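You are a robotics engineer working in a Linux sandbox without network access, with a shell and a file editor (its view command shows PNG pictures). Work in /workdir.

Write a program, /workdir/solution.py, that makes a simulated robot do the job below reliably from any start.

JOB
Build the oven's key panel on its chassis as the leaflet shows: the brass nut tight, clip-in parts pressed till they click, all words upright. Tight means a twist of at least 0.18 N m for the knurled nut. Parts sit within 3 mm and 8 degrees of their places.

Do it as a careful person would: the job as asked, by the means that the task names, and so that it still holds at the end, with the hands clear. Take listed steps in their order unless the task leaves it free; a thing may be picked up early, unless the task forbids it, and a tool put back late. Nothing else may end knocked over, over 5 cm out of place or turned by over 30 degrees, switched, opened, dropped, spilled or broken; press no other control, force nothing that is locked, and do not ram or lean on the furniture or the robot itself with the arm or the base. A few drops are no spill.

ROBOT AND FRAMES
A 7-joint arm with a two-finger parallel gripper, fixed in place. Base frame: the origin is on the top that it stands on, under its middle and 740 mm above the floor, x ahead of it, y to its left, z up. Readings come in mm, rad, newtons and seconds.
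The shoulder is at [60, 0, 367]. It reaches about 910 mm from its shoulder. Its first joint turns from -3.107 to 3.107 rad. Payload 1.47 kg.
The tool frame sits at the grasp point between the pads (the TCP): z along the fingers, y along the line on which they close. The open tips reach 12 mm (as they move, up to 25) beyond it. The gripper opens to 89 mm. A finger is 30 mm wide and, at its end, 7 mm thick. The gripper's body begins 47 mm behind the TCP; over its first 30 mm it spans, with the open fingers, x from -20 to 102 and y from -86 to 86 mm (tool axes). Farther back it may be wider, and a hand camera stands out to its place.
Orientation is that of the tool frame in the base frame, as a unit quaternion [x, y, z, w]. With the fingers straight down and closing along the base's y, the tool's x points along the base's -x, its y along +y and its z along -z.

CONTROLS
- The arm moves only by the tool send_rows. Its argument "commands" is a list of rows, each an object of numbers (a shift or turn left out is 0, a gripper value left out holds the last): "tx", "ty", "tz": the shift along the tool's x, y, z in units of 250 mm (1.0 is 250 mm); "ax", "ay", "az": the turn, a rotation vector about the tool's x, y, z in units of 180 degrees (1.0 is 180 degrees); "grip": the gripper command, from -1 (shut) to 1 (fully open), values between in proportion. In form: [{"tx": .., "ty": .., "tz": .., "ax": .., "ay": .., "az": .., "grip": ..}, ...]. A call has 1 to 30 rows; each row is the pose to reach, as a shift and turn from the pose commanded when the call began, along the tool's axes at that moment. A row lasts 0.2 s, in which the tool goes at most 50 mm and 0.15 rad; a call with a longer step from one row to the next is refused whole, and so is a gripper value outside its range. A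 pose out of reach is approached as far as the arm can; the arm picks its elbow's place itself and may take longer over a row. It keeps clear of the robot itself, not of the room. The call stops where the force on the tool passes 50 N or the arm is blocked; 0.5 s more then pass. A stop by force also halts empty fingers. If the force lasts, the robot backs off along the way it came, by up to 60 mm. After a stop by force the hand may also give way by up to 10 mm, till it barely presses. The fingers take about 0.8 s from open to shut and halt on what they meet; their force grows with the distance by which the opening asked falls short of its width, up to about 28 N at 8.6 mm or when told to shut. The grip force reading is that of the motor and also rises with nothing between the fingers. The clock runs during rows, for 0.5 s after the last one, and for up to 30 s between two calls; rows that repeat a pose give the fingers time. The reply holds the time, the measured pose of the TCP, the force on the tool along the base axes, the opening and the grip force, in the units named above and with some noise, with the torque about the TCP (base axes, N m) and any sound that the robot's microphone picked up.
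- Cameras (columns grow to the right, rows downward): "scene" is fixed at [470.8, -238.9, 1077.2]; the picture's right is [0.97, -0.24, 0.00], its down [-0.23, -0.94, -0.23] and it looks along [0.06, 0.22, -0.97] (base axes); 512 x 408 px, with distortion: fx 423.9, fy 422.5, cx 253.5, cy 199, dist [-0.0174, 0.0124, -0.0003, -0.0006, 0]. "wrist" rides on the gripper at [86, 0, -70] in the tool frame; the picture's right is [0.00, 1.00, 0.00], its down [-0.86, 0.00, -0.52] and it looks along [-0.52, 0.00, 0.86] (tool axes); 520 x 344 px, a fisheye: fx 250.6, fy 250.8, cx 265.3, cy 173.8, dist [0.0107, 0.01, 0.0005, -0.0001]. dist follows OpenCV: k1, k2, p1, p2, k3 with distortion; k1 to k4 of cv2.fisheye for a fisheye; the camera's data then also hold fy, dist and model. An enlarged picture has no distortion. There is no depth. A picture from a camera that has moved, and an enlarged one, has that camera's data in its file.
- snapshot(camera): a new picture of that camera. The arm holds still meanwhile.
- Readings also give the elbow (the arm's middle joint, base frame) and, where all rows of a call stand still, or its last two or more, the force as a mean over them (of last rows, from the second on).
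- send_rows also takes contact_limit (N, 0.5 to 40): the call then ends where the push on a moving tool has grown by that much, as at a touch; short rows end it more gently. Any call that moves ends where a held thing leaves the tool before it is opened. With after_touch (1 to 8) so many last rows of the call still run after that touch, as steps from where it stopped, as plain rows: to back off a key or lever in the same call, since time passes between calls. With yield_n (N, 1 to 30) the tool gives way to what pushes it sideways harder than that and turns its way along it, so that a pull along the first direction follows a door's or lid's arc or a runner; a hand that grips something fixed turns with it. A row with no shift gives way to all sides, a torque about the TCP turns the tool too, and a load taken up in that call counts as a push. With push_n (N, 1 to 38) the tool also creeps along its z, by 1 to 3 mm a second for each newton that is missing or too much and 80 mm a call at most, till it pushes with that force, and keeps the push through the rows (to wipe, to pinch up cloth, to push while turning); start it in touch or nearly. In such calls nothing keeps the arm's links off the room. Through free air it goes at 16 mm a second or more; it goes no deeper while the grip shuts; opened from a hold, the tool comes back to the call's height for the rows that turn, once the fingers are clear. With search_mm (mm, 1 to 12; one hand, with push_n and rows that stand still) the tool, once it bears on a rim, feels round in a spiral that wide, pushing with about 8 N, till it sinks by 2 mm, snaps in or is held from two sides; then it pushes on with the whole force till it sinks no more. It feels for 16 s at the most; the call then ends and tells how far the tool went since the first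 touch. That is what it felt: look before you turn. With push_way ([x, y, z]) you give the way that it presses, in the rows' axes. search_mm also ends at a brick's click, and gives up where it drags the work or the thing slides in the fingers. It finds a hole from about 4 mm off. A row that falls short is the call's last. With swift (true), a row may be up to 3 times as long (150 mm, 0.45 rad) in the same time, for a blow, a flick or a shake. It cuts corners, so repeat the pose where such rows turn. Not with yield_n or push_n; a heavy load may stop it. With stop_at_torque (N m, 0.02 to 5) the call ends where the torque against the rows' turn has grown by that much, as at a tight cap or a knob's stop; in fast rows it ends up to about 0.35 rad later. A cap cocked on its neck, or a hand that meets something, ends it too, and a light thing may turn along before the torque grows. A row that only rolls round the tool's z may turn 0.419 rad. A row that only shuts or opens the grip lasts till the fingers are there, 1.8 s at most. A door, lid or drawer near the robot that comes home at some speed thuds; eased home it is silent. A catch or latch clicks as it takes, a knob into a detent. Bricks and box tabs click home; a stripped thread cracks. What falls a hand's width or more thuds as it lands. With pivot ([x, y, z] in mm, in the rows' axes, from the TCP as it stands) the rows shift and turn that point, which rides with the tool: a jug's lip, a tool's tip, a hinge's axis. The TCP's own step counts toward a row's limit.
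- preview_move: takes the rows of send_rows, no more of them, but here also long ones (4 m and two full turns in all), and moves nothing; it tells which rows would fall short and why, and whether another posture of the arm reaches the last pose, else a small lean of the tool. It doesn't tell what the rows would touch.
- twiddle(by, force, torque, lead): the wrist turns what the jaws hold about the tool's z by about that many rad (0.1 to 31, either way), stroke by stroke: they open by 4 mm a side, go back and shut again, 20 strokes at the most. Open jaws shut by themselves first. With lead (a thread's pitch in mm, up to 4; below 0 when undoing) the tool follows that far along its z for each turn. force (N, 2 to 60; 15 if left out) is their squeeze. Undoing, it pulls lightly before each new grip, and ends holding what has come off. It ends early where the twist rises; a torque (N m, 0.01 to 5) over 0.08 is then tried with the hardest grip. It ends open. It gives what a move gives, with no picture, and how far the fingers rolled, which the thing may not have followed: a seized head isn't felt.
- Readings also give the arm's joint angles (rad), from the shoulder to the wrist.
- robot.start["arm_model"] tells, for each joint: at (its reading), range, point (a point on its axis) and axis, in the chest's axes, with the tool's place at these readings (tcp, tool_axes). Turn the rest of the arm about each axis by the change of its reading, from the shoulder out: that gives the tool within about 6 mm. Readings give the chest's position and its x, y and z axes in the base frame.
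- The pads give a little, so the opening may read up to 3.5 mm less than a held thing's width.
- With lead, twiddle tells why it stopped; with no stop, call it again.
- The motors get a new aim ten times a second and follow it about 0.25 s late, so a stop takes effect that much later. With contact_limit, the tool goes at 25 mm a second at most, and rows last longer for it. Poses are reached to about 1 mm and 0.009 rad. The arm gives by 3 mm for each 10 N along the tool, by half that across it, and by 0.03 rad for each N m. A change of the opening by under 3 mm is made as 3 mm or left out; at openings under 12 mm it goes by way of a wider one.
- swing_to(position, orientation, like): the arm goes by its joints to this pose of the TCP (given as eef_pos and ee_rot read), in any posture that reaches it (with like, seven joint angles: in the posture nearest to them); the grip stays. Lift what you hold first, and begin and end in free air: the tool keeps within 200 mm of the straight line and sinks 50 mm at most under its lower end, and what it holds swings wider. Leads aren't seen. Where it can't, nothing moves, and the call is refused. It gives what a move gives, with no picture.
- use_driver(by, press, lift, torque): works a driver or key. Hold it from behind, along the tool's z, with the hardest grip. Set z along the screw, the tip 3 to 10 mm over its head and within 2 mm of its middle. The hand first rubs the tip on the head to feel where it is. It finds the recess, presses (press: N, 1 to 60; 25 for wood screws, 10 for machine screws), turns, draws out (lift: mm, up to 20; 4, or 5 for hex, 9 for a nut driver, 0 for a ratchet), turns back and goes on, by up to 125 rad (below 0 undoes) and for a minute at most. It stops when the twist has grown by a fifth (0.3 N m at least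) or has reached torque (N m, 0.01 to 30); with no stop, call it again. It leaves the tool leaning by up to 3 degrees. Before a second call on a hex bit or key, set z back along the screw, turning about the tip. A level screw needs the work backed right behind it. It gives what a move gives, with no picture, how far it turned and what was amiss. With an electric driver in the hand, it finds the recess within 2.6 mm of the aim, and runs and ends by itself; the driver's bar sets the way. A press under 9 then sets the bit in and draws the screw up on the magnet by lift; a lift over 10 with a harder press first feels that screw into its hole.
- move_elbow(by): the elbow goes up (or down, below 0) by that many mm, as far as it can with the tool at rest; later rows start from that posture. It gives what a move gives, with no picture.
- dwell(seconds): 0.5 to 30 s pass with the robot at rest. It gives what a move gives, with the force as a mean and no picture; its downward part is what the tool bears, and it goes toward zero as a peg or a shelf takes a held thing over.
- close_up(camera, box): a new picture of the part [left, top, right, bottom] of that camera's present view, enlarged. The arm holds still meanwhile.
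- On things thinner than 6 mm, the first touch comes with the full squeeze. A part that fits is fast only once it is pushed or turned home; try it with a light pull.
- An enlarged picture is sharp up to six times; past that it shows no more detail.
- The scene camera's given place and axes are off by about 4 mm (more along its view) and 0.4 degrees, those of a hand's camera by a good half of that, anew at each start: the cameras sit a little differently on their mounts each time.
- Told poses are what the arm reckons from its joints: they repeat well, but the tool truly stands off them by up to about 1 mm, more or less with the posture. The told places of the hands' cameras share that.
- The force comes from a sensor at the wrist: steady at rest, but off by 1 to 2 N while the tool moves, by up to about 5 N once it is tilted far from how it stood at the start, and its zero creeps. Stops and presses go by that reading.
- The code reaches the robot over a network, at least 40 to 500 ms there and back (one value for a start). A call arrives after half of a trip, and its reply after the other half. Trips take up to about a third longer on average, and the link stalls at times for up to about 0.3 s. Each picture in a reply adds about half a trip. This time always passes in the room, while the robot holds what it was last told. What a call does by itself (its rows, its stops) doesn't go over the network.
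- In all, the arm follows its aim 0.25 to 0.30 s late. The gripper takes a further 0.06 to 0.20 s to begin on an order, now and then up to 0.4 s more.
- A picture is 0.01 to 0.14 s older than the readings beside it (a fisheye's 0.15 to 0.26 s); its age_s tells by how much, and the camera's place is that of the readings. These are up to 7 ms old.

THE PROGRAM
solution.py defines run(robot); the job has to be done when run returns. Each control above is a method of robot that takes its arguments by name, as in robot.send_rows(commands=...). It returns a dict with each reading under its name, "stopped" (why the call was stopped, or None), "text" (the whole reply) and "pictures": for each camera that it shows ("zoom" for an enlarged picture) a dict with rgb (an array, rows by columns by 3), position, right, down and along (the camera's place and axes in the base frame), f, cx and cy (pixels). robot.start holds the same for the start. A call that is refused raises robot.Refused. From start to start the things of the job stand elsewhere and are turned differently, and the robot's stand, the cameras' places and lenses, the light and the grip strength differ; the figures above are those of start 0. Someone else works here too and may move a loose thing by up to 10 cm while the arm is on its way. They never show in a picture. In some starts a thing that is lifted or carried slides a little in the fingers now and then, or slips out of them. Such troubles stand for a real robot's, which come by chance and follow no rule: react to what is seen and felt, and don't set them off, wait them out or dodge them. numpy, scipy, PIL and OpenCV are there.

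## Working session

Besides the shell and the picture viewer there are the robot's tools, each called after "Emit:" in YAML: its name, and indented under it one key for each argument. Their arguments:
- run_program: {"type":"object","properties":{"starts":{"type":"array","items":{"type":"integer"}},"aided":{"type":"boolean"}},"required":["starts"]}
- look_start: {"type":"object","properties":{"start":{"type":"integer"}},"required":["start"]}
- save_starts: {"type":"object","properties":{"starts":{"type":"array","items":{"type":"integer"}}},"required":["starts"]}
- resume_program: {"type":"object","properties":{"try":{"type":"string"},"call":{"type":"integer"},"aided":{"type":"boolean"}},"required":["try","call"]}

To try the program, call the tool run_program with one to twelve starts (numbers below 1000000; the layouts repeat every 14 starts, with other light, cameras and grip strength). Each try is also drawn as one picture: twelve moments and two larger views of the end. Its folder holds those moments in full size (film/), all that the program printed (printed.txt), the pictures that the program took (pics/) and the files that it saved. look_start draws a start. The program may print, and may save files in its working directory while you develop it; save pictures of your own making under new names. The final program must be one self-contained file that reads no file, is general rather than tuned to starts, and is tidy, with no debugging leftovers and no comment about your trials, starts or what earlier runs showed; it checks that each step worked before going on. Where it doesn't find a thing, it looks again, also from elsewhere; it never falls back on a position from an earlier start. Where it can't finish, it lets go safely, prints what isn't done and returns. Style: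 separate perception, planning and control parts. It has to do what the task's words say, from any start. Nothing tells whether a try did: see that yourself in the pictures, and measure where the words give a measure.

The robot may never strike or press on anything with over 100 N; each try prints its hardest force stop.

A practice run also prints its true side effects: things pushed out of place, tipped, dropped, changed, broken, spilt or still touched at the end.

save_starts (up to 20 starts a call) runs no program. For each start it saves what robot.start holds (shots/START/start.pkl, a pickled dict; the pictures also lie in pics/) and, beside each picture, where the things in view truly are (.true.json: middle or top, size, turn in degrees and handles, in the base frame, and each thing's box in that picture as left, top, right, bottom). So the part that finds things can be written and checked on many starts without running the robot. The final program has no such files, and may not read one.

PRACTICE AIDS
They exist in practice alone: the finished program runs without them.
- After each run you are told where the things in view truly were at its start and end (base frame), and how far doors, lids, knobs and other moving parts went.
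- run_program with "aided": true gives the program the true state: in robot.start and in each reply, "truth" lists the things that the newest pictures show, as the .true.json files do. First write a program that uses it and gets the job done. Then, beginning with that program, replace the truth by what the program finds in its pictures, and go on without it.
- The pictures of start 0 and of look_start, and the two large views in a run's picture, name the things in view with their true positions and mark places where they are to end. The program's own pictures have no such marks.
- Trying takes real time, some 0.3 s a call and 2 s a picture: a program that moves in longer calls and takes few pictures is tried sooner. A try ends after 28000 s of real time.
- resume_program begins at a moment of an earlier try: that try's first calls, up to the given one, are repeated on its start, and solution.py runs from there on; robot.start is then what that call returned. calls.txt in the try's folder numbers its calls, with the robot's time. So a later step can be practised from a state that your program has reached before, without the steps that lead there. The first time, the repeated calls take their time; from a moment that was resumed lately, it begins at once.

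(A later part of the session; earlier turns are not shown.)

```bash
cd /workdir && sed -n 420,456p runs/033_start95/trace.txt | cut -c1-200; sed -n 528,570p runs/033_start95/trace.txt | cut -c1-200; cat src/36_track.py; grep -n "Body(" -A2 src/20_product.py
```

```text
309 send_rows insert/screw t=685.4 p=[450.0, -226.4, 60.0] F=[0.1, -0.4, -0.4] T=[0.08, 0.01, 0.01] o=38.3 g=0 
310 twiddle   insert/screw t=709.2 p=[449.7, -226.9, 59.5] F=[0.3, -0.6, -0.4] T=[0.1, 0.04, 0.01] o=38.3 g=0 STOP ['fingers rolled: 2.339', 'strokes: 3', 'stopped: the twist at the wrist rose to the 
311 send_rows insert/screw t=710.8 p=[449.8, -226.9, 104.4] F=[0.1, -0.5, -0.5] T=[0.08, 0.0, 0.0] o=38.3 g=0 
312 close_up #76 insert/confirm knurled nut
  done 0.65 0.60 [0.07 0.19 0.41] [ 0.17 -0.08 -0.  ]
313 send_rows insert/confirm t=712.0 p=[449.1, -226.8, 134.5] F=[0.1, -0.6, -0.3] T=[0.1, 0.01, 0.0] o=38.3 g=0 
== state 7 key frame call 313
314 swing_to  travel/swing t=714.3 p=[267.5, -210.4, 102.1] F=[0.0, -0.6, -0.5] T=[0.11, 0.0, 0.01] o=38.3 g=0 
315 send_rows persist/take t=715.9 p=[267.5, -210.0, 54.2] F=[0.3, -0.3, -0.2] T=[0.06, 0.04, 0.01] o=67.5 g=0 
316 close_up #77 take/sight key frame
  sight key frame  q 0.77 True [-0.1  -0.39] -0.1 at [ 267.34 -210.73    0.11]
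grasp key frame direct True cost -3.9 open 68 [-0.79  0.01  0.    2.87 -0.    0.26  2.26]
317 send_rows take/close_on t=718.7 p=[267.8, -210.6, 27.7] F=[0.2, -0.6, -0.2] T=[0.1, 0.03, 0.01] o=67.5 g=0 
318 send_rows take/close_on t=720.5 p=[267.9, -210.7, 27.6] F=[0.2, -0.6, -0.2] T=[0.1, 0.03, 0.01] o=58.1 g=27 
319 close_up #78 take/close_on key frame
320 send_rows take/close_on t=722.0 p=[267.2, -210.2, 42.1] F=[0.3, -0.5, -0.6] T=[0.09, 0.03, 0.01] o=58.1 g=28 
  carry (30, '196 mm', 'top 45') [-0.78  0.3  -0.01  2.83  0.04  0.01  2.24]
321 send_rows line_up/carry t=728.9 p=[449.1, -152.5, 72.1] F=[0.2, 0.0, -0.6] T=[0.02, 0.0, 0.0] o=58.1 g=28 
322 send_rows line_up/carry t=730.5 p=[448.8, -152.7, 72.3] F=[0.1, -0.3, -0.6] T=[0.05, 0.0, 0.01] o=58.1 g=28 
323 close_up #79 persist/line_up key frame
  base 0.66 0.22 [0.03 0.14 0.16]
324 send_rows insert/enter t=732.4 p=[449.4, -152.5, 68.0] F=[0.0, -0.5, -0.8] T=[0.07, -0.01, 0.01] o=58.1 g=28 
325 send_rows enter/feel t=734.7 p=[449.9, -152.6, 57.4] F=[-0.7, -0.5, 0.8] T=[0.08, -0.03, 0.03] o=58.1 g=28 STOP 
  >> touch [ 0.48 -0.11  5.88] [-0.7  0.   1.6] []
326 send_rows enter/press t=736.2 p=[449.5, -152.7, 56.9] F=[0.7, -1.6, 5.3] T=[0.08, -0.14, 0.05] o=58.1 g=28 
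  >> press 7 [ 0.25 -0.27  5.38] [ 0.7 -1.1  6.1] []
327 send_rows enter/press t=737.7 p=[449.8, -152.9, 57.7] F=[-0.2, -0.5, 0.2] T=[0.11, -0.07, 0.01] o=58.1 g=28 
  >> press 0 [ 0.33 -0.41  6.18] [-0.2  0.   1. ] []
328 send_rows insert/enter t=738.9 p=[450.2, -152.5, 66.9] F=[0.3, -0.6, -0.7] T=[0.1, 0.03, 0.0] o=58.1 g=28 
329 send_rows enter/feel t=741.1 p=[450.0, -152.5, 57.6] F=[-0.6, -0.5, 0.6] T=[0.05, -0.03, -0.01] o=58.1 g=28 STOP 
  >> touch [ 0.47 -0.12  6.08] [-0.9  0.1  1.3] []
330 send_rows enter/press t=742.6 p=[449.8, -152.6, 56.5] F=[-0.6, -1.9, 7.7] T=[0.16, -0.35, 0.13] o=58.1 g=28 ['heard: snap']
  >> press 7 [ 0.44 -0.16  4.98] [-0.9 -1.3  8.4] ['snap']
331 send_rows enter/press t=743.8 p=[449.4, -152.9, 56.1] F=[3.0, -1.1, 0.4] T=[0.08, -0.36, -0.01] o=58.1 g=27 
  >> press 7 [ 0.2  -0.35  4.58] [ 2.7 -0.5  1.1] ['snap']
332 send_rows enter/press t=745.3 p=[449.5, -152.9, 56.1] F=[-2.1, -1.3, 0.8] T=[0.21, -0.51, 0.06] o=58.1 g=28 
  >> press 0 [ 0.19 -0.35  4.58] [-2.4 -0.7  1.5] ['snap']
374 send_rows take/close_on t=817.7 p=[585.0, -307.6, 27.1] F=[0.1, -0.4, -0.3] T=[0.09, 0.01, 0.01] o=58.1 g=28 
375 close_up #81 take/close_on key frame
376 send_rows take/close_on t=819.1 p=[584.5, -307.2, 41.9] F=[0.0, -0.3, -0.9] T=[0.06, 0.0, 0.0] o=58.1 g=27 
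  carry (28, '222 mm', 'top 50') [-0.55  0.89  0.02  1.59 -0.02  0.66  2.02]
377 send_rows line_up/carry t=826.0 p=[449.9, -152.6, 72.0] F=[0.1, -0.6, -0.6] T=[0.1, 0.0, 0.01] o=58.1 g=28 
378 send_rows line_up/carry t=827.2 p=[450.0, -152.7, 72.0] F=[0.1, -0.5, -0.6] T=[0.09, 0.0, 0.01] o=58.1 g=28 
379 close_up #82 persist/line_up key frame
  base 0.66 0.22 [-0.02  0.13  0.15]
380 send_rows insert/enter t=829.1 p=[450.3, -152.7, 67.1] F=[0.3, -0.6, -0.7] T=[0.1, 0.04, 0.01] o=58.1 g=28 
381 send_rows enter/feel t=831.7 p=[449.7, -152.8, 53.2] F=[0.0, -0.3, -0.7] T=[0.03, 0.03, 0.02] o=58.1 g=28 STOP 
  >> touch [-0.63 -0.31  2.07] [-0.3  0.3  0. ] []
382 send_rows enter/press t=833.3 p=[449.4, -152.9, 52.3] F=[-0.1, -2.4, 3.4] T=[0.01, -0.01, 0.08] o=58.1 g=28 
  >> press 7 [-0.82 -0.52  1.17] [-0.4 -1.8  4.1] []
383 send_rows click/press t=835.0 p=[449.4, -152.9, 51.3] F=[-0.2, -1.0, 12.4] T=[0.1, 0.11, 0.04] o=58.1 g=28 ['heard: snap']
  >> press 14 [-0.76 -0.46  0.17] [-0.5 -0.4 13.1] ['snap']
384 send_rows let_go/press t=837.0 p=[449.4, -153.0, 51.3] F=[2.7, -0.7, 1.2] T=[-0.01, -0.07, 0.04] o=58.1 g=28 
  >> press 2 [-0.76 -0.56  0.17] [ 2.4 -0.1  1.9] ['snap']
385 send_rows insert/let_go t=838.3 p=[447.8, -152.6, 50.0] F=[0.3, -0.5, -0.5] T=[0.09, 0.03, 0.01] o=62.4 g=0 
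386 send_rows insert/let_go t=840.1 p=[450.3, -152.0, 96.0] F=[0.0, -0.2, -0.7] T=[0.05, -0.02, 0.0] o=62.4 g=0 
387 close_up #83 insert/confirm key frame
  done 0.88 0.90 [ 0.04 -0.02  0.84] [ 0.   -0.04 -0.2 ]
388 send_rows insert/confirm t=841.4 p=[450.1, -151.6, 125.8] F=[0.2, -0.4, -0.4] T=[0.07, 0.02, 0.02] o=62.4 g=0 
389 swing_to  travel/swing t=843.8 p=[450.8, -152.5, 141.3] F=[0.4, -0.4, -0.7] T=[0.08, 0.05, 0.0] o=62.4 g=0 
390 send_rows secure/prod t=845.7 p=[450.2, -152.7, 82.2] F=[0.2, -0.6, -0.2] T=[0.1, 0.01, 0.01] o=0.0 g=23 
391 send_rows prod/feel t=848.5 p=[450.0, -152.6, 66.5] F=[-0.3, -0.4, 0.2] T=[0.1, 0.01, 0.01] o=0.0 g=23 STOP 
392 send_rows prod/press t=850.6 p=[449.8, -152.5, 66.4] F=[-1.1, -0.8, 15.3] T=[0.13, 0.04, 0.02] o=0.0 g=22 
393 send_rows click/press t=852.5 p=[449.6, -152.4, 66.3] F=[-0.9, -0.3, 26.6] T=[0.15, 0.07, 0.01] o=0.0 g=22 
394 send_rows click/press t=854.5 p=[449.3, -152.2, 66.2] F=[-1.3, 0.2, 38.1] T=[0.18, 0.1, 0.0] o=0.0 g=22 
395 send_rows click/press t=855.6 p=[449.2, -152.2, 66.2] F=[0.0, 0.3, 39.2] T=[0.22, 0.05, -0.02] o=0.0 g=22 
396 send_rows prod/press t=859.4 p=[448.8, -151.7, 66.4] F=[1.6, -1.7, 2.1] T=[0.06, 0.0, 0.0] o=0.0 g=23 
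397 send_rows secure/prod t=860.9 p=[449.7, -152.5, 111.3] F=[0.2, -0.3, -0.7] T=[0.06, 0.01, 0.0] o=0.0 g=22 
== state 8 display cover call 397
398 swing_to  travel/swing t=863.9 p=[290.0, -87.7, 101.7] F=[0.4, -0.4, -0.3] T=[0.07, 0.05, 0.0] o=0.0 g=23 
399 send_rows persist/take t=865.4 p=[279.6, -89.5, 54.4] F=[0.2, -0.6, -0.6] T=[0.11, 0.04, -0.01] o=53.7 g=0 
400 close_up #84 take/sight display cover
  sight display cover  q 0.73 True [-0.74 -0.77] -0.1 at [271.37 -91.    -0.1 ]
grasp display cover direct False cost 7.4 open 54 [-0.33 -0.04  0.    2.88 -0.2   0.5  -0.29]
401 send_rows take/close_on t=868.0 p=[273.5, -90.2, 27.9] F=[0.3, -0.4, -0.4] T=[0.07, 0.04, 0.0] o=53.7 g=0 
402 send_rows take/close_on t=869.9 p=[273.5, -90.2, 28.0] F=[0.2, -0.4, -0.2] T=[0.08, 0.03, -0.01] o=44.0 g=28 
403 send_rows take/close_on t=871.0 p=[272.8, -90.7, 43.0] F=[0.4, -0.5, -0.6] T=[0.09, 0.05, -0.01] o=44.0 g=28 
  carry (12, '201 mm', 'top 30') [-0.32  0.23 -0.09  2.88 -0.4   0.23 -0.16]
404 send_rows set_down/carry t=875.2 p=[287.3, -290.7, 58.4] F=[0.3, -0.8, -0.7] T=[0.13, 0.04, -0.02] o=44.0 g=28 
405 send_rows set_down/feel t=879.5 p=[287.8, -291.3, 28.2] F=[0.4, -0.7, 0.0] T=[0.13, 0.04, -0.02] o=44.0 g=28 STOP 


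def sight_standing(kin, view, guess, table, covers, reach=10.0):
    """A closer sight of what stands upright near the guessed pose, which is one of a few parts of the same build."""
    body, scale = kin[0].body, view.pixels_per_mm(guess[:3, 3])
    step = max(reach / 9, 1.5 / scale)
    turned = [guess @ flat_pose(0, 0, 0, turn) for turn in np.radians((0,) if body.round else np.arange(-9, 10, 3))]
    starts = [guess] + search(body.shape, view, turned, grid(reach, step), round(0.7 * step * scale), covers, 3)
    sightings = []
    for start, spread in itertools.product(starts, (3, 6)):
        fit = refine(body.shape, [view], start, (2, 2, 0.2, 0.002, 0.002, 0.05), covers,
                     ((max(4, 1.2 * step * scale), spread), (spread + 1, 2), (3, 1.5)))
        fit.pose = flat_pose(*fit.pose[:2, 3], guess[2, 3], yaw_of(fit.pose))
        sightings += [judge(part, view, fit, table) for part in kin]
    return max(sightings, key=lambda sighting: sighting.quality)


def has_slid(body, place, before, after):
    """Whether a held body has moved in the fingers between two views of the hand camera; place is its first pose."""
    hand = before.hand[0]
    eye, middle, across = before.pose[:3, 3], apply(place, (0, 0, body.size[2] / 2)), hand[1][:3, 1]
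    plane, along = pose(middle), unit(middle - eye)
    plane[:3, :3] = np.c_[across, np.cross(along, across), along]
    xs, ys = (np.arange(-half, half, 0.2) for half in (body.size[1] / 2 + 1, (body.size[0] + body.size[2]) / 2 + 8))
    beyond = 2 * apply(plane, [(x, y, 0) for y in ys for x in xs]) - eye
    covered = lambda shape, T, margin: shape.hides(apply(inverse(T), beyond), apply(inverse(T), eye), margin)
    rows, columns = np.nonzero((covered(body.solid, place, 0.5) & ~covered(*hand, 0.8)).reshape(len(ys), len(xs)))
    steps = []
    for view in (before, after):
        flat = view.flat(view.pose @ inverse(before.pose) @ plane, xs, ys, view.shade)[0]
        slope = np.linalg.norm(ndimage.gaussian_filter(flat, (1.2, 2.5, 0), order=(1, 0, 0)), axis=2)
        steps.append(slope / (slope + 0.08))
    shifts = np.arange(-40, 41)
    likeness = np.array([np.corrcoef(steps[0][rows, columns],
                                     steps[1][np.clip(rows + by, 0, len(ys) - 1), columns])[0, 1] for by in shifts])
    return likeness[np.abs(shifts) <= 2].max() < max(likeness.max() - 0.08, 0.12)
233:    beeper = Body((14, 14, 13), peg_shape(7, 13.3, 0.8, 0.6).circle(1.4, 13.3, UP_FACE, UP_FACE, count=8, weight=3),
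234-                  5, 3.3, 6.5, round=True)
235:    switch_board = Body((72, 47, 12.5), switch_board_shape(), 6, 4.3, 2.5, deck=8.5, prod=(8.5, 0.0))
236:    display_board = Body((66, 28, 16.4), display_board_shape(), 6, 4.3, 2.5, deck=8.5, head=(49.5, 18.8))
237:    ring = Body((46, 46, 7.6), washer_shape(23.1, 5.35, 7.6, 0.85), 23, 1.5, 1.8, round=True)
238:    spring = Body((11, 11, 14), spring_shape(), 11, 1.5, 7, round=True, coiled=True, either_end=True)
239:    nut = Body((25.5, 25.5, 9), washer_shape(12.65, 5.26, 9.2, 0.8), 16, 8.5, 2.0, round=True)
240:    frame = Body((88, 58, 18), frame_shape(), 12, 4.3, 6, web=(31.2, (-KEY_PITCH[1], KEY_PITCH[1])))
241:    cover = Body((84, 44, 20), cover_shape(), 14, 4.3, 9)
242:    cap = Body((20, 14, 16), key_shape((20, 14, 16)), 6, 4.9, 10)
243:    key = Body((32, 16, 17), key_shape((32, 16, 17)), 7, 5.4, 9.5)
244:    bar = Body((56, 26, 18), key_shape((56, 26, 18)), 14, 4.3, 9)
245:    knob = Body((36, 36, 21), peg_shape(18.1, 21.3, 0.8, 0.1).circle(14.4, 0, (0, -1), (-1, 0)),
246-                19, 6.3, 8, round=True, hollow=9.5)
247-    caps = {"blue": (0.38, 0.70, 1.08), "orange": (1.33, 0.74, 0.27), "yellow": (1.36, 1.16, 0.33),
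```

```bash
cd /workdir && grep -n "not seen on its place" -B32 -A40 runs/033_start100/trace.txt | grep -v "swing_to\|dwell" | cut -c1-200; for s in 101 103; do grep -n "did not get it" -B10 -A3 runs/033_start$s/trace.txt | cut -c1-220; done
```

```text
272-196 send_rows take/close_on t=341.2 p=[265.5, -106.4, 29.9] F=[-0.2, -0.4, -0.1] T=[0.05, -0.03, -0.03] o=10.8 g=28 
273-197 send_rows take/close_on t=342.2 p=[265.6, -106.1, 44.6] F=[-0.1, -0.3, 0.0] T=[0.03, 0.0, -0.02] o=10.8 g=28 
274-  carry (8, '135 mm', 'top 30') [-0.29  0.23 -0.13  2.87  0.21  0.26 -0.11]
275-198 send_rows set_down/carry t=345.6 p=[396.3, -103.6, 60.2] F=[-0.3, -0.2, -0.5] T=[0.03, -0.04, -0.03] o=10.8 g=28 
276-199 send_rows set_down/feel t=350.0 p=[396.7, -103.9, 29.8] F=[-0.3, -0.5, 0.1] T=[0.06, -0.07, -0.03] o=10.8 g=28 STOP 
277-  >> touch [-117.16  -50.81  -24.21] [ 0.  -0.3  0.6] []
278-200 send_rows persist/set_down t=351.5 p=[396.7, -103.9, 29.8] F=[-0.3, -0.5, -0.4] T=[0.06, -0.04, -0.03] o=20.0 g=0 
279-201 send_rows persist/set_down t=352.8 p=[409.6, -112.0, 103.3] F=[-0.4, 0.1, -0.2] T=[-0.04, -0.06, -0.02] o=20.0 g=0 
281-203 send_rows persist/take t=355.8 p=[394.3, -102.8, 58.8] F=[-0.3, -0.2, -0.1] T=[0.03, -0.05, 0.0] o=20.0 g=0 
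282-204 close_up #45 take/sight right spring
283-  sight right spring  q 0.61 True [ 0.73 -1.06] 0.0 at [ 395.41 -103.74    0.  ]
284-grasp right spring direct True cost -3.9 open 21 [-0.3   0.12  0.    2.68  0.    0.34 -0.04]
285-205 send_rows take/close_on t=358.3 p=[395.9, -103.3, 31.9] F=[-0.5, -0.2, -0.1] T=[0.03, -0.06, -0.01] o=20.0 g=0 
286-206 send_rows take/close_on t=359.7 p=[395.0, -103.4, 31.8] F=[-0.2, -0.3, -0.2] T=[0.05, -0.02, -0.01] o=10.4 g=28 
287-207 close_up #46 take/close_on right spring
288-208 send_rows take/close_on t=361.0 p=[395.6, -103.4, 46.9] F=[-0.7, 0.0, -0.1] T=[-0.02, -0.09, -0.01] o=10.4 g=28 
289-  carry (9, '143 mm', 'top 45') [-0.28  0.36 -0.01  2.65  0.04  0.14 -0.07]
290-209 send_rows line_up/carry t=364.4 p=[512.2, -52.1, 75.6] F=[-0.3, -0.7, -0.1] T=[0.1, -0.04, -0.01] o=10.4 g=28 
291-210 close_up #47 persist/line_up right spring
292-  base 0.72 0.12 [-0.02  0.15 -0.13]
293-211 send_rows insert/enter t=365.9 p=[512.3, -52.1, 71.2] F=[-0.1, -0.3, 0.2] T=[0.04, -0.02, -0.01] o=10.4 g=28 
294-212 send_rows enter/feel t=368.5 p=[512.0, -51.8, 55.7] F=[-0.2, -0.3, 0.6] T=[0.05, 0.0, -0.01] o=10.4 g=28 STOP 
295-  >> touch [ 0.32  0.31 -0.21] [-0.1  0.   0.4] []
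296-213 send_rows enter/press t=370.0 p=[511.9, -51.8, 55.7] F=[0.2, -0.6, 5.2] T=[0.1, -0.03, 0.0] o=10.4 g=27 
297-  >> press 7 [ 0.41  0.31 -0.2 ] [ 0.3 -0.3  5. ] []
298-214 send_rows let_go/press t=371.3 p=[512.0, -51.9, 55.7] F=[-0.6, 0.2, 4.2] T=[0.11, -0.02, 0.0] o=10.4 g=28 
299-  >> press 2 [ 0.38  0.28 -0.21] [-0.5  0.5  4. ] []
300-215 send_rows insert/let_go t=373.4 p=[511.9, -51.9, 55.6] F=[-0.3, -0.3, 0.0] T=[0.04, -0.04, 0.0] o=15.6 g=0 
301-216 send_rows insert/let_go t=375.1 p=[511.0, -52.2, 100.9] F=[-0.3, 0.0, -0.1] T=[0.0, -0.03, -0.01] o=15.6 g=0 
302-217 close_up #48 insert/confirm right spring
303-  done 0.32 0.81 [ 0.03 -0.07  0.  ] [ 0.05  0.02 -0.  ]
304:!! right spring: it is not seen on its place
305-218 send_rows persist/withdraw t=377.1 p=[511.3, -52.9, 175.8] F=[-0.3, -0.2, -0.2] T=[0.03, -0.03, -0.01] o=15.6 g=0 
306-219 send_rows look_for/look_for t=378.8 p=[511.7, -52.9, 175.8] F=[-0.3, -0.7, 0.1] T=[0.09, -0.05, -0.01] o=88.8 g=0 
309-222 close_up #49 look_for/hunt right spring
312-225 close_up #50 look_for/hunt right spring
315-228 close_up #51 look_for/hunt right spring
318-231 close_up #52 look_for/hunt right spring
319-  hunt right spring 4 at [512.18 -51.93  18.  ] q 0.91 True centre [512.61 -52.33  30.95] up [ 0.01 -0.    1.  ]
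320-look_for right spring [512.67 -52.27  23.95] up [ 0.01 -0.    1.  ] True
321-== state 6 knurled nut call 231
322-232 send_rows persist/take t=404.0 p=[478.6, -67.0, 128.3] F=[-0.2, -0.1, -0.4] T=[0.02, -0.04, -0.01] o=35.2 g=0 
324-234 send_rows persist/take t=408.5 p=[768.8, -72.6, 54.4] F=[-0.2, -0.4, -0.4] T=[0.05, -0.03, -0.01] o=35.2 g=0 
325-235 close_up #53 take/sight knurled nut
326-  sight knurled nut  q 0.58 True [-0.48  1.53] -0.0 at [772.16 -70.33   0.03]
327-grasp knurled nut direct True cost -2.7 open 35.5 [-0.1   1.21  0.    0.8   0.    1.14  2.78]
328-236 send_rows take/close_on t=411.2 p=[768.4, -71.4, 27.4] F=[-0.3, -0.5, 0.0] T=[0.07, -0.05, -0.01] o=35.2 g=0 
329-237 send_rows take/close_on t=412.5 p=[768.4, -71.4, 27.5] F=[-0.4, -0.2, -0.2] T=[0.02, -0.04, -0.01] o=25.6 g=28 
330-238 close_up #54 take/close_on knurled nut
331-239 send_rows take/close_on t=413.9 p=[768.4, -71.3, 41.9] F=[-0.3, -0.2, -0.1] T=[0.02, -0.07, 0.0] o=25.6 g=28 
332-  carry (32, '281 mm', 'top 60') [-0.07  1.35 -0.07  0.7   0.08  1.09  2.75]
333-240 send_rows line_up/carry t=421.0 p=[547.1, 6.3, 77.7] F=[-0.2, -0.3, -0.3] T=[0.04, -0.03, -0.02] o=25.6 g=28 
334-241 send_rows line_up/carry t=422.9 p=[503.3, 22.1, 84.4] F=[-0.2, 0.0, -0.3] T=[0.0, -0.04, 0.0] o=25.6 g=28 
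335-242 close_up #55 persist/line_up knurled nut
336-  base 0.55 0.14 [-0.13  0.12 -0.05]
337-243 send_rows insert/enter t=424.4 p=[503.6, 21.8, 79.2] F=[-0.3, -0.6, 0.0] T=[0.07, -0.04, 0.0] o=25.6 g=28 
338-244 send_rows enter/feel t=426.8 p=[503.6, 22.6, 65.5] F=[-0.7, 0.0, 0.5] T=[0.05, -0.04, 0.01] o=25.2 g=28 STOP 
339-  >> touch [0.06 0.5  6.38] [-0.4  0.6  0.5] []
340-245 send_rows enter/press t=428.3 p=[503.5, 22.6, 65.5] F=[0.1, 0.6, 6.0] T=[0.08, 0.0, -0.02] o=25.2 g=28 
341-  >> press 7 [0.07 0.55 6.37] [0.4 1.2 6. ] []
342-246 send_rows screw/press t=429.6 p=[503.6, 22.6, 65.5] F=[-0.9, -1.7, 3.0] T=[0.09, -0.05, 0.01] o=25.2 g=28 
343-  >> press 2 [0.06 0.5  6.38] [-0.6 -1.1  3. ] []
344-247 twiddle   insert/screw t=492.4 p=[499.8, 22.5, 64.3] F=[-0.2, -0.2, -0.2] T=[0.02, -0.04, -0.01] o=38.4 g=0 ['fingers rolled: 19.007', 'strokes: 7']
150-== state 2 display board call 117
151-118 send_rows persist/take t=243.1 p=[450.0, 146.4, 123.5] F=[0.1, 0.1, -0.1] T=[-0.01, 0.02, 0.0] o=37.5 g=0 
152-119 swing_to  travel/swing t=247.1 p=[191.0, -25.3, 161.5] F=[0.2, 0.2, 0.0] T=[-0.03, 0.04, 0.01] o=37.5 g=0 
153-120 swing_to  travel/swing t=248.3 p=[191.4, -25.0, 100.5] F=[0.1, 0.1, -0.2] T=[-0.01, 0.02, 0.0] o=37.5 g=0 
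154-121 send_rows persist/take t=249.7 p=[174.8, -25.7, 56.0] F=[0.2, 0.3, -0.2] T=[-0.04, 0.04, 0.01] o=37.5 g=0 
155-122 close_up #33 take/sight display board
156-  sight display board  q 0.69 True [-0.93 -0.47] 0.1 at [166.84 -25.85   0.14]
157-grasp display board direct False cost 11.8 open 38 [-0.91  0.49  0.96  2.67  2.5  -0.65 -2.47]
158-123 send_rows take/close_on t=252.0 p=[167.8, -25.7, 39.1] F=[0.3, 0.1, -0.2] T=[-0.02, 0.06, 0.0] o=37.5 g=0 ["out of reach, approached as far as the arm can: row 5 (row 5: the arm would meet the robot's body; short
159-124 send_rows take/close_on t=252.8 p=[167.9, -25.7, 39.2] F=[0.1, 0.1, -0.2] T=[-0.01, 0.03, 0.0] o=37.5 g=0 
160:!! display board: the jaws did not get it
161-125 send_rows persist/withdraw t=254.2 p=[193.3, -26.3, 109.9] F=[0.1, -0.4, 0.2] T=[0.04, 0.01, -0.02] o=37.5 g=0 
162-126 swing_to  travel/swing t=259.7 p=[235.6, -25.9, 134.1] F=[0.2, 0.2, -0.7] T=[-0.02, 0.09, 0.02] o=37.5 g=0 
163-127 swing_to  travel/swing t=260.7 p=[235.6, -26.3, 73.9] F=[0.3, 0.5, -0.4] T=[-0.05, 0.07, 0.05] o=37.5 g=0 
322-232 close_up #53 hunt/hunt key frame
323-  hunt key frame 3 at [ 209.72 -111.67   18.  ] q 0.52 True centre [ 185.87 -113.38   18.04] up [-0.03 -0.01 -1.  ]
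324-look_for key frame [ 185.7  -113.59   27.04] up [-0.03 -0.01 -1.  ] True
325-233 send_rows persist/take t=545.2 p=[232.9, -111.1, 131.7] F=[-0.9, 0.7, 0.0] T=[-0.11, -0.12, 0.05] o=66.0 g=0 
326-234 swing_to  travel/swing t=548.1 p=[234.4, -15.4, 84.4] F=[-3.7, 2.2, -1.6] T=[-0.36, -0.22, 0.54] o=66.0 g=0 
327-235 send_rows persist/take t=549.5 p=[216.5, -50.6, 57.1] F=[-3.3, 2.0, -1.5] T=[-0.34, -0.2, 0.49] o=66.0 g=0 
328-grasp key frame direct False cost 34.5 open 66 [ 1.32  0.5  -0.7   2.68 -0.19  0.92  2.75]
329-236 send_rows take/close_on t=551.4 p=[206.6, -70.8, 42.1] F=[-3.4, 2.1, -1.4] T=[-0.34, -0.21, 0.51] o=66.0 g=0 
330-237 send_rows take/close_on t=553.3 p=[204.9, -72.0, 44.2] F=[-3.7, 1.4, 8.0] T=[-0.47, -0.14, 0.52] o=0.0 g=21 
331-238 send_rows take/close_on t=555.1 p=[204.8, -72.0, 44.5] F=[-3.2, 2.2, -1.4] T=[-0.35, -0.19, 0.5] o=66.0 g=0 
332:!! key frame: the jaws did not get it
333-239 send_rows persist/withdraw t=556.6 p=[206.5, -70.4, 116.5] F=[-3.8, 2.3, -1.8] T=[-0.39, -0.21, 0.55] o=66.0 g=0 
334-240 send_rows look_for/look_for t=557.8 p=[206.7, -70.3, 116.5] F=[-3.5, 2.3, -1.5] T=[-0.37, -0.21, 0.53] o=88.8 g=0 
335-241 swing_to  travel/swing t=565.0 p=[260.9, -217.1, 261.1] F=[0.5, -0.2, -0.4] T=[0.03, 0.06, 0.03] o=88.8 g=0 
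```

```bash
cd /workdir && grep -n "key frame: it is not where" -B6 -A90 runs/033_start103/trace.txt | grep -v "swing_to\|dwell" | cut -c1-200 | head -70; cat lm.py; python3 lm.py 033_start103 'key frame' 6 0.5
```

```text
292-206 send_rows insert/confirm t=483.0 p=[448.6, -26.7, 134.0] F=[-0.9, -0.6, -0.5] T=[0.08, -0.12, 0.01] o=38.4 g=0 
293-== state 7 key frame call 206
295-208 send_rows persist/take t=489.0 p=[280.5, -82.6, 52.2] F=[-1.4, 0.0, -0.2] T=[-0.02, -0.19, 0.04] o=68.4 g=0 
296-209 close_up #46 take/sight key frame
297-  sight key frame  q 0.05 True [-4.01 -6.17] 10.5 at [272.09 -94.18   0.02]
298:!! key frame: it is not where it was seen
299-210 send_rows persist/withdraw t=490.8 p=[280.2, -82.7, 127.0] F=[-1.1, -0.3, -0.2] T=[0.02, -0.13, 0.02] o=68.4 g=0 
300-211 send_rows look_for/look_for t=492.1 p=[280.3, -82.3, 127.1] F=[-1.3, -0.1, -0.5] T=[-0.02, -0.17, 0.03] o=88.8 g=0 
303-214 close_up #47 look_for/hunt key frame
306-217 close_up #48 look_for/hunt key frame
309-220 close_up #49 look_for/hunt key frame
312-223 close_up #50 look_for/hunt key frame
313-  hunt key frame 4 at [276.1  -88.01  18.  ] q 0.36 True centre [ 209.72 -111.67   44.  ] up [ 1. -0.  0.]
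316-226 close_up #51 hunt/hunt key frame
319-229 close_up #52 hunt/hunt key frame
322-232 close_up #53 hunt/hunt key frame
323-  hunt key frame 3 at [ 209.72 -111.67   18.  ] q 0.52 True centre [ 185.87 -113.38   18.04] up [-0.03 -0.01 -1.  ]
324-look_for key frame [ 185.7  -113.59   27.04] up [-0.03 -0.01 -1.  ] True
325-233 send_rows persist/take t=545.2 p=[232.9, -111.1, 131.7] F=[-0.9, 0.7, 0.0] T=[-0.11, -0.12, 0.05] o=66.0 g=0 
327-235 send_rows persist/take t=549.5 p=[216.5, -50.6, 57.1] F=[-3.3, 2.0, -1.5] T=[-0.34, -0.2, 0.49] o=66.0 g=0 
328-grasp key frame direct False cost 34.5 open 66 [ 1.32  0.5  -0.7   2.68 -0.19  0.92  2.75]
329-236 send_rows take/close_on t=551.4 p=[206.6, -70.8, 42.1] F=[-3.4, 2.1, -1.4] T=[-0.34, -0.21, 0.51] o=66.0 g=0 
330-237 send_rows take/close_on t=553.3 p=[204.9, -72.0, 44.2] F=[-3.7, 1.4, 8.0] T=[-0.47, -0.14, 0.52] o=0.0 g=21 
331-238 send_rows take/close_on t=555.1 p=[204.8, -72.0, 44.5] F=[-3.2, 2.2, -1.4] T=[-0.35, -0.19, 0.5] o=66.0 g=0 
332-!! key frame: the jaws did not get it
333-239 send_rows persist/withdraw t=556.6 p=[206.5, -70.4, 116.5] F=[-3.8, 2.3, -1.8] T=[-0.39, -0.21, 0.55] o=66.0 g=0 
334-240 send_rows look_for/look_for t=557.8 p=[206.7, -70.3, 116.5] F=[-3.5, 2.3, -1.5] T=[-0.37, -0.21, 0.53] o=88.8 g=0 
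338-244 close_up #54 look_for/hunt key frame
341-247 close_up #55 look_for/hunt key frame
342-  hunt key frame 2 at [ 185.7  -113.59   18.  ] q 0.82 True centre [ 211.24 -136.8     9.  ] up [ 0. -0.  1.]
343-look_for key frame [ 211.24 -136.8     0.  ] up [ 0. -0.  1.] True
344-248 send_rows persist/take t=581.3 p=[209.0, -113.1, 131.6] F=[-0.8, 0.8, -0.3] T=[-0.12, -0.08, 0.05] o=70.0 g=0 
346-250 send_rows persist/take t=584.2 p=[223.3, -127.3, 56.7] F=[-1.5, 0.6, -0.7] T=[-0.12, -0.17, 0.11] o=70.0 g=0 
347-251 close_up #56 take/sight key frame
348-  sight key frame  q 0.70 True [0.47 0.43] 0.3 at [ 211.71 -136.37    0.  ]
349-grasp key frame direct False cost 13.4 open 69.46607657167525 [-0.3  -0.06  0.    2.94 -0.73  0.62  2.48]
350-252 send_rows take/close_on t=586.6 p=[214.3, -135.6, 32.0] F=[-1.8, 0.5, -0.5] T=[-0.11, -0.21, 0.12] o=70.0 g=0 
351-253 send_rows take/close_on t=588.4 p=[214.5, -135.7, 32.2] F=[-1.5, 0.6, -0.3] T=[-0.13, -0.16, 0.1] o=58.8 g=28 
352-254 send_rows take/close_on t=589.5 p=[215.0, -135.6, 46.7] F=[-1.9, 0.6, -1.0] T=[-0.12, -0.22, 0.12] o=58.8 g=27 
353-  carry (24, '505 mm', 'top 60') [-0.37  0.22 -0.15  2.89 -1.2   0.43  2.78]
354-255 send_rows set_down/carry t=596.2 p=[615.7, 136.6, 61.8] F=[-2.4, -0.4, -1.3] T=[-0.03, -0.34, 0.15] o=58.8 g=27 
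355-256 send_rows set_down/feel t=600.2 p=[616.5, 137.1, 32.5] F=[-2.4, -0.3, -0.9] T=[0.0, -0.33, 0.16] o=58.8 g=28 STOP 
356-  >> touch [165.53  86.76 -23.57] [0.  0.1 0.4] []
357-257 send_rows persist/set_down t=601.2 p=[616.5, 137.0, 32.5] F=[-2.4, -0.4, -1.0] T=[-0.01, -0.33, 0.16] o=68.0 g=0 
358-258 send_rows persist/set_down t=602.5 p=[605.7, 167.6, 99.4] F=[-2.1, -0.4, -0.9] T=[-0.01, -0.29, 0.13] o=68.0 g=0 
360-260 send_rows persist/take t=605.9 p=[613.9, 133.5, 54.4] F=[-0.8, -0.7, -0.4] T=[0.08, -0.12, 0.0] o=68.0 g=0 
361-261 close_up #57 take/sight key frame
362-  sight key frame  q 0.79 True [0.73 0.23] 2.5 at [615.16 133.6    0.  ]
363-grasp key frame direct True cost -3.9 open 68 [0.24 0.65 0.   1.81 0.   0.68 1.22]
364-262 send_rows take/close_on t=608.3 p=[615.3, 133.8, 27.5] F=[-0.8, -0.5, -0.1] T=[0.07, -0.12, 0.0] o=68.0 g=0 
365-263 send_rows take/close_on t=610.1 p=[615.2, 133.8, 27.5] F=[-0.8, -0.6, 0.1] T=[0.09, -0.11, 0.0] o=58.0 g=28 
366-264 close_up #58 take/close_on key frame
367-265 send_rows take/close_on t=611.3 p=[614.9, 133.5, 41.9] F=[-1.0, -0.6, -0.7] T=[0.07, -0.14, 0.0] o=58.0 g=28 
368-  carry (15, '198 mm', 'top 45') [ 0.24  0.79 -0.    1.78 -0.    0.56  1.22]
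369-266 send_rows line_up/carry t=615.9 p=[449.3, 46.9, 72.3] F=[-0.8, -0.6, -0.6] T=[0.07, -0.12, -0.01] o=58.0 g=27 
370-267 close_up #59 persist/line_up key frame
371-  base 0.57 0.23 [0.23 0.01 0.22]
372-268 send_rows insert/enter t=617.6 p=[449.7, 47.1, 67.2] F=[-0.9, -0.7, -0.6] T=[0.08, -0.13, 0.0] o=58.0 g=28 
373-269 send_rows enter/feel t=620.2 p=[450.1, 47.2, 52.8] F=[-1.2, -0.8, 1.1] T=[0.08, -0.16, -0.01] o=58.0 g=28 STOP 
374-  >> touch [0.75 0.21 1.32] [-0.3 -0.1  1.7] []
375-270 send_rows enter/press t=621.7 p=[449.5, 47.2, 52.7] F=[-1.0, 0.3, 6.5] T=[0.09, -0.14, -0.04] o=58.0 g=28 
376-  >> press 7 [0.2  0.26 1.22] [-0.1  1.   7.1] []
377-271 send_rows click/press t=623.1 p=[449.7, 47.1, 51.6] F=[0.9, 0.6, 9.8] T=[0.06, -0.02, -0.02] o=58.0 g=28 ['heard: snap']
378-  >> press 14 [0.46 0.16 0.12] [ 1.8  1.3 10.4] ['snap']
379-272 send_rows let_go/press t=624.8 p=[449.7, 47.2, 51.6] F=[1.2, -2.7, -0.2] T=[0.08, -0.25, 0.05] o=58.0 g=27 
380-  >> press 2 [0.4  0.21 0.12] [ 2.1 -2.   0.4] ['snap']
381-273 send_rows insert/let_go t=625.8 p=[449.2, 48.6, 51.1] F=[-0.9, -0.8, -0.2] T=[0.1, -0.13, -0.01] o=62.4 g=0 
382-274 send_rows insert/let_go t=627.5 p=[448.1, 46.9, 96.1] F=[-0.8, -0.7, -0.2] T=[0.09, -0.12, -0.01] o=62.4 g=0 
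383-275 close_up #60 insert/confirm key frame
384-  done 0.81 0.90 [ 0.53 -0.1   0.91] [ 0.04 -0.09 -0.02]
import sys,re
exec(open('/workdir/dev/lib.py').read())
L=load(sys.argv[1])
pat=sys.argv[2]; cols=int(sys.argv[3]); sc=float(sys.argv[4])
ims=[]
for i,e in enumerate(L):
    if re.search(pat,'#%d %s'%(i,e['tag'])):
        im=e['pic']['rgb'][:,:,::-1].copy(); cv2.putText(im,'%d %s'%(i,e['tag']),(3,16),0,0.55,(0,255,255),1); ims.append(im)
print(len(ims)); mont(ims,sys.argv[5] if len(sys.argv)>5 else 'v/a.png',cols,sc)
15
```

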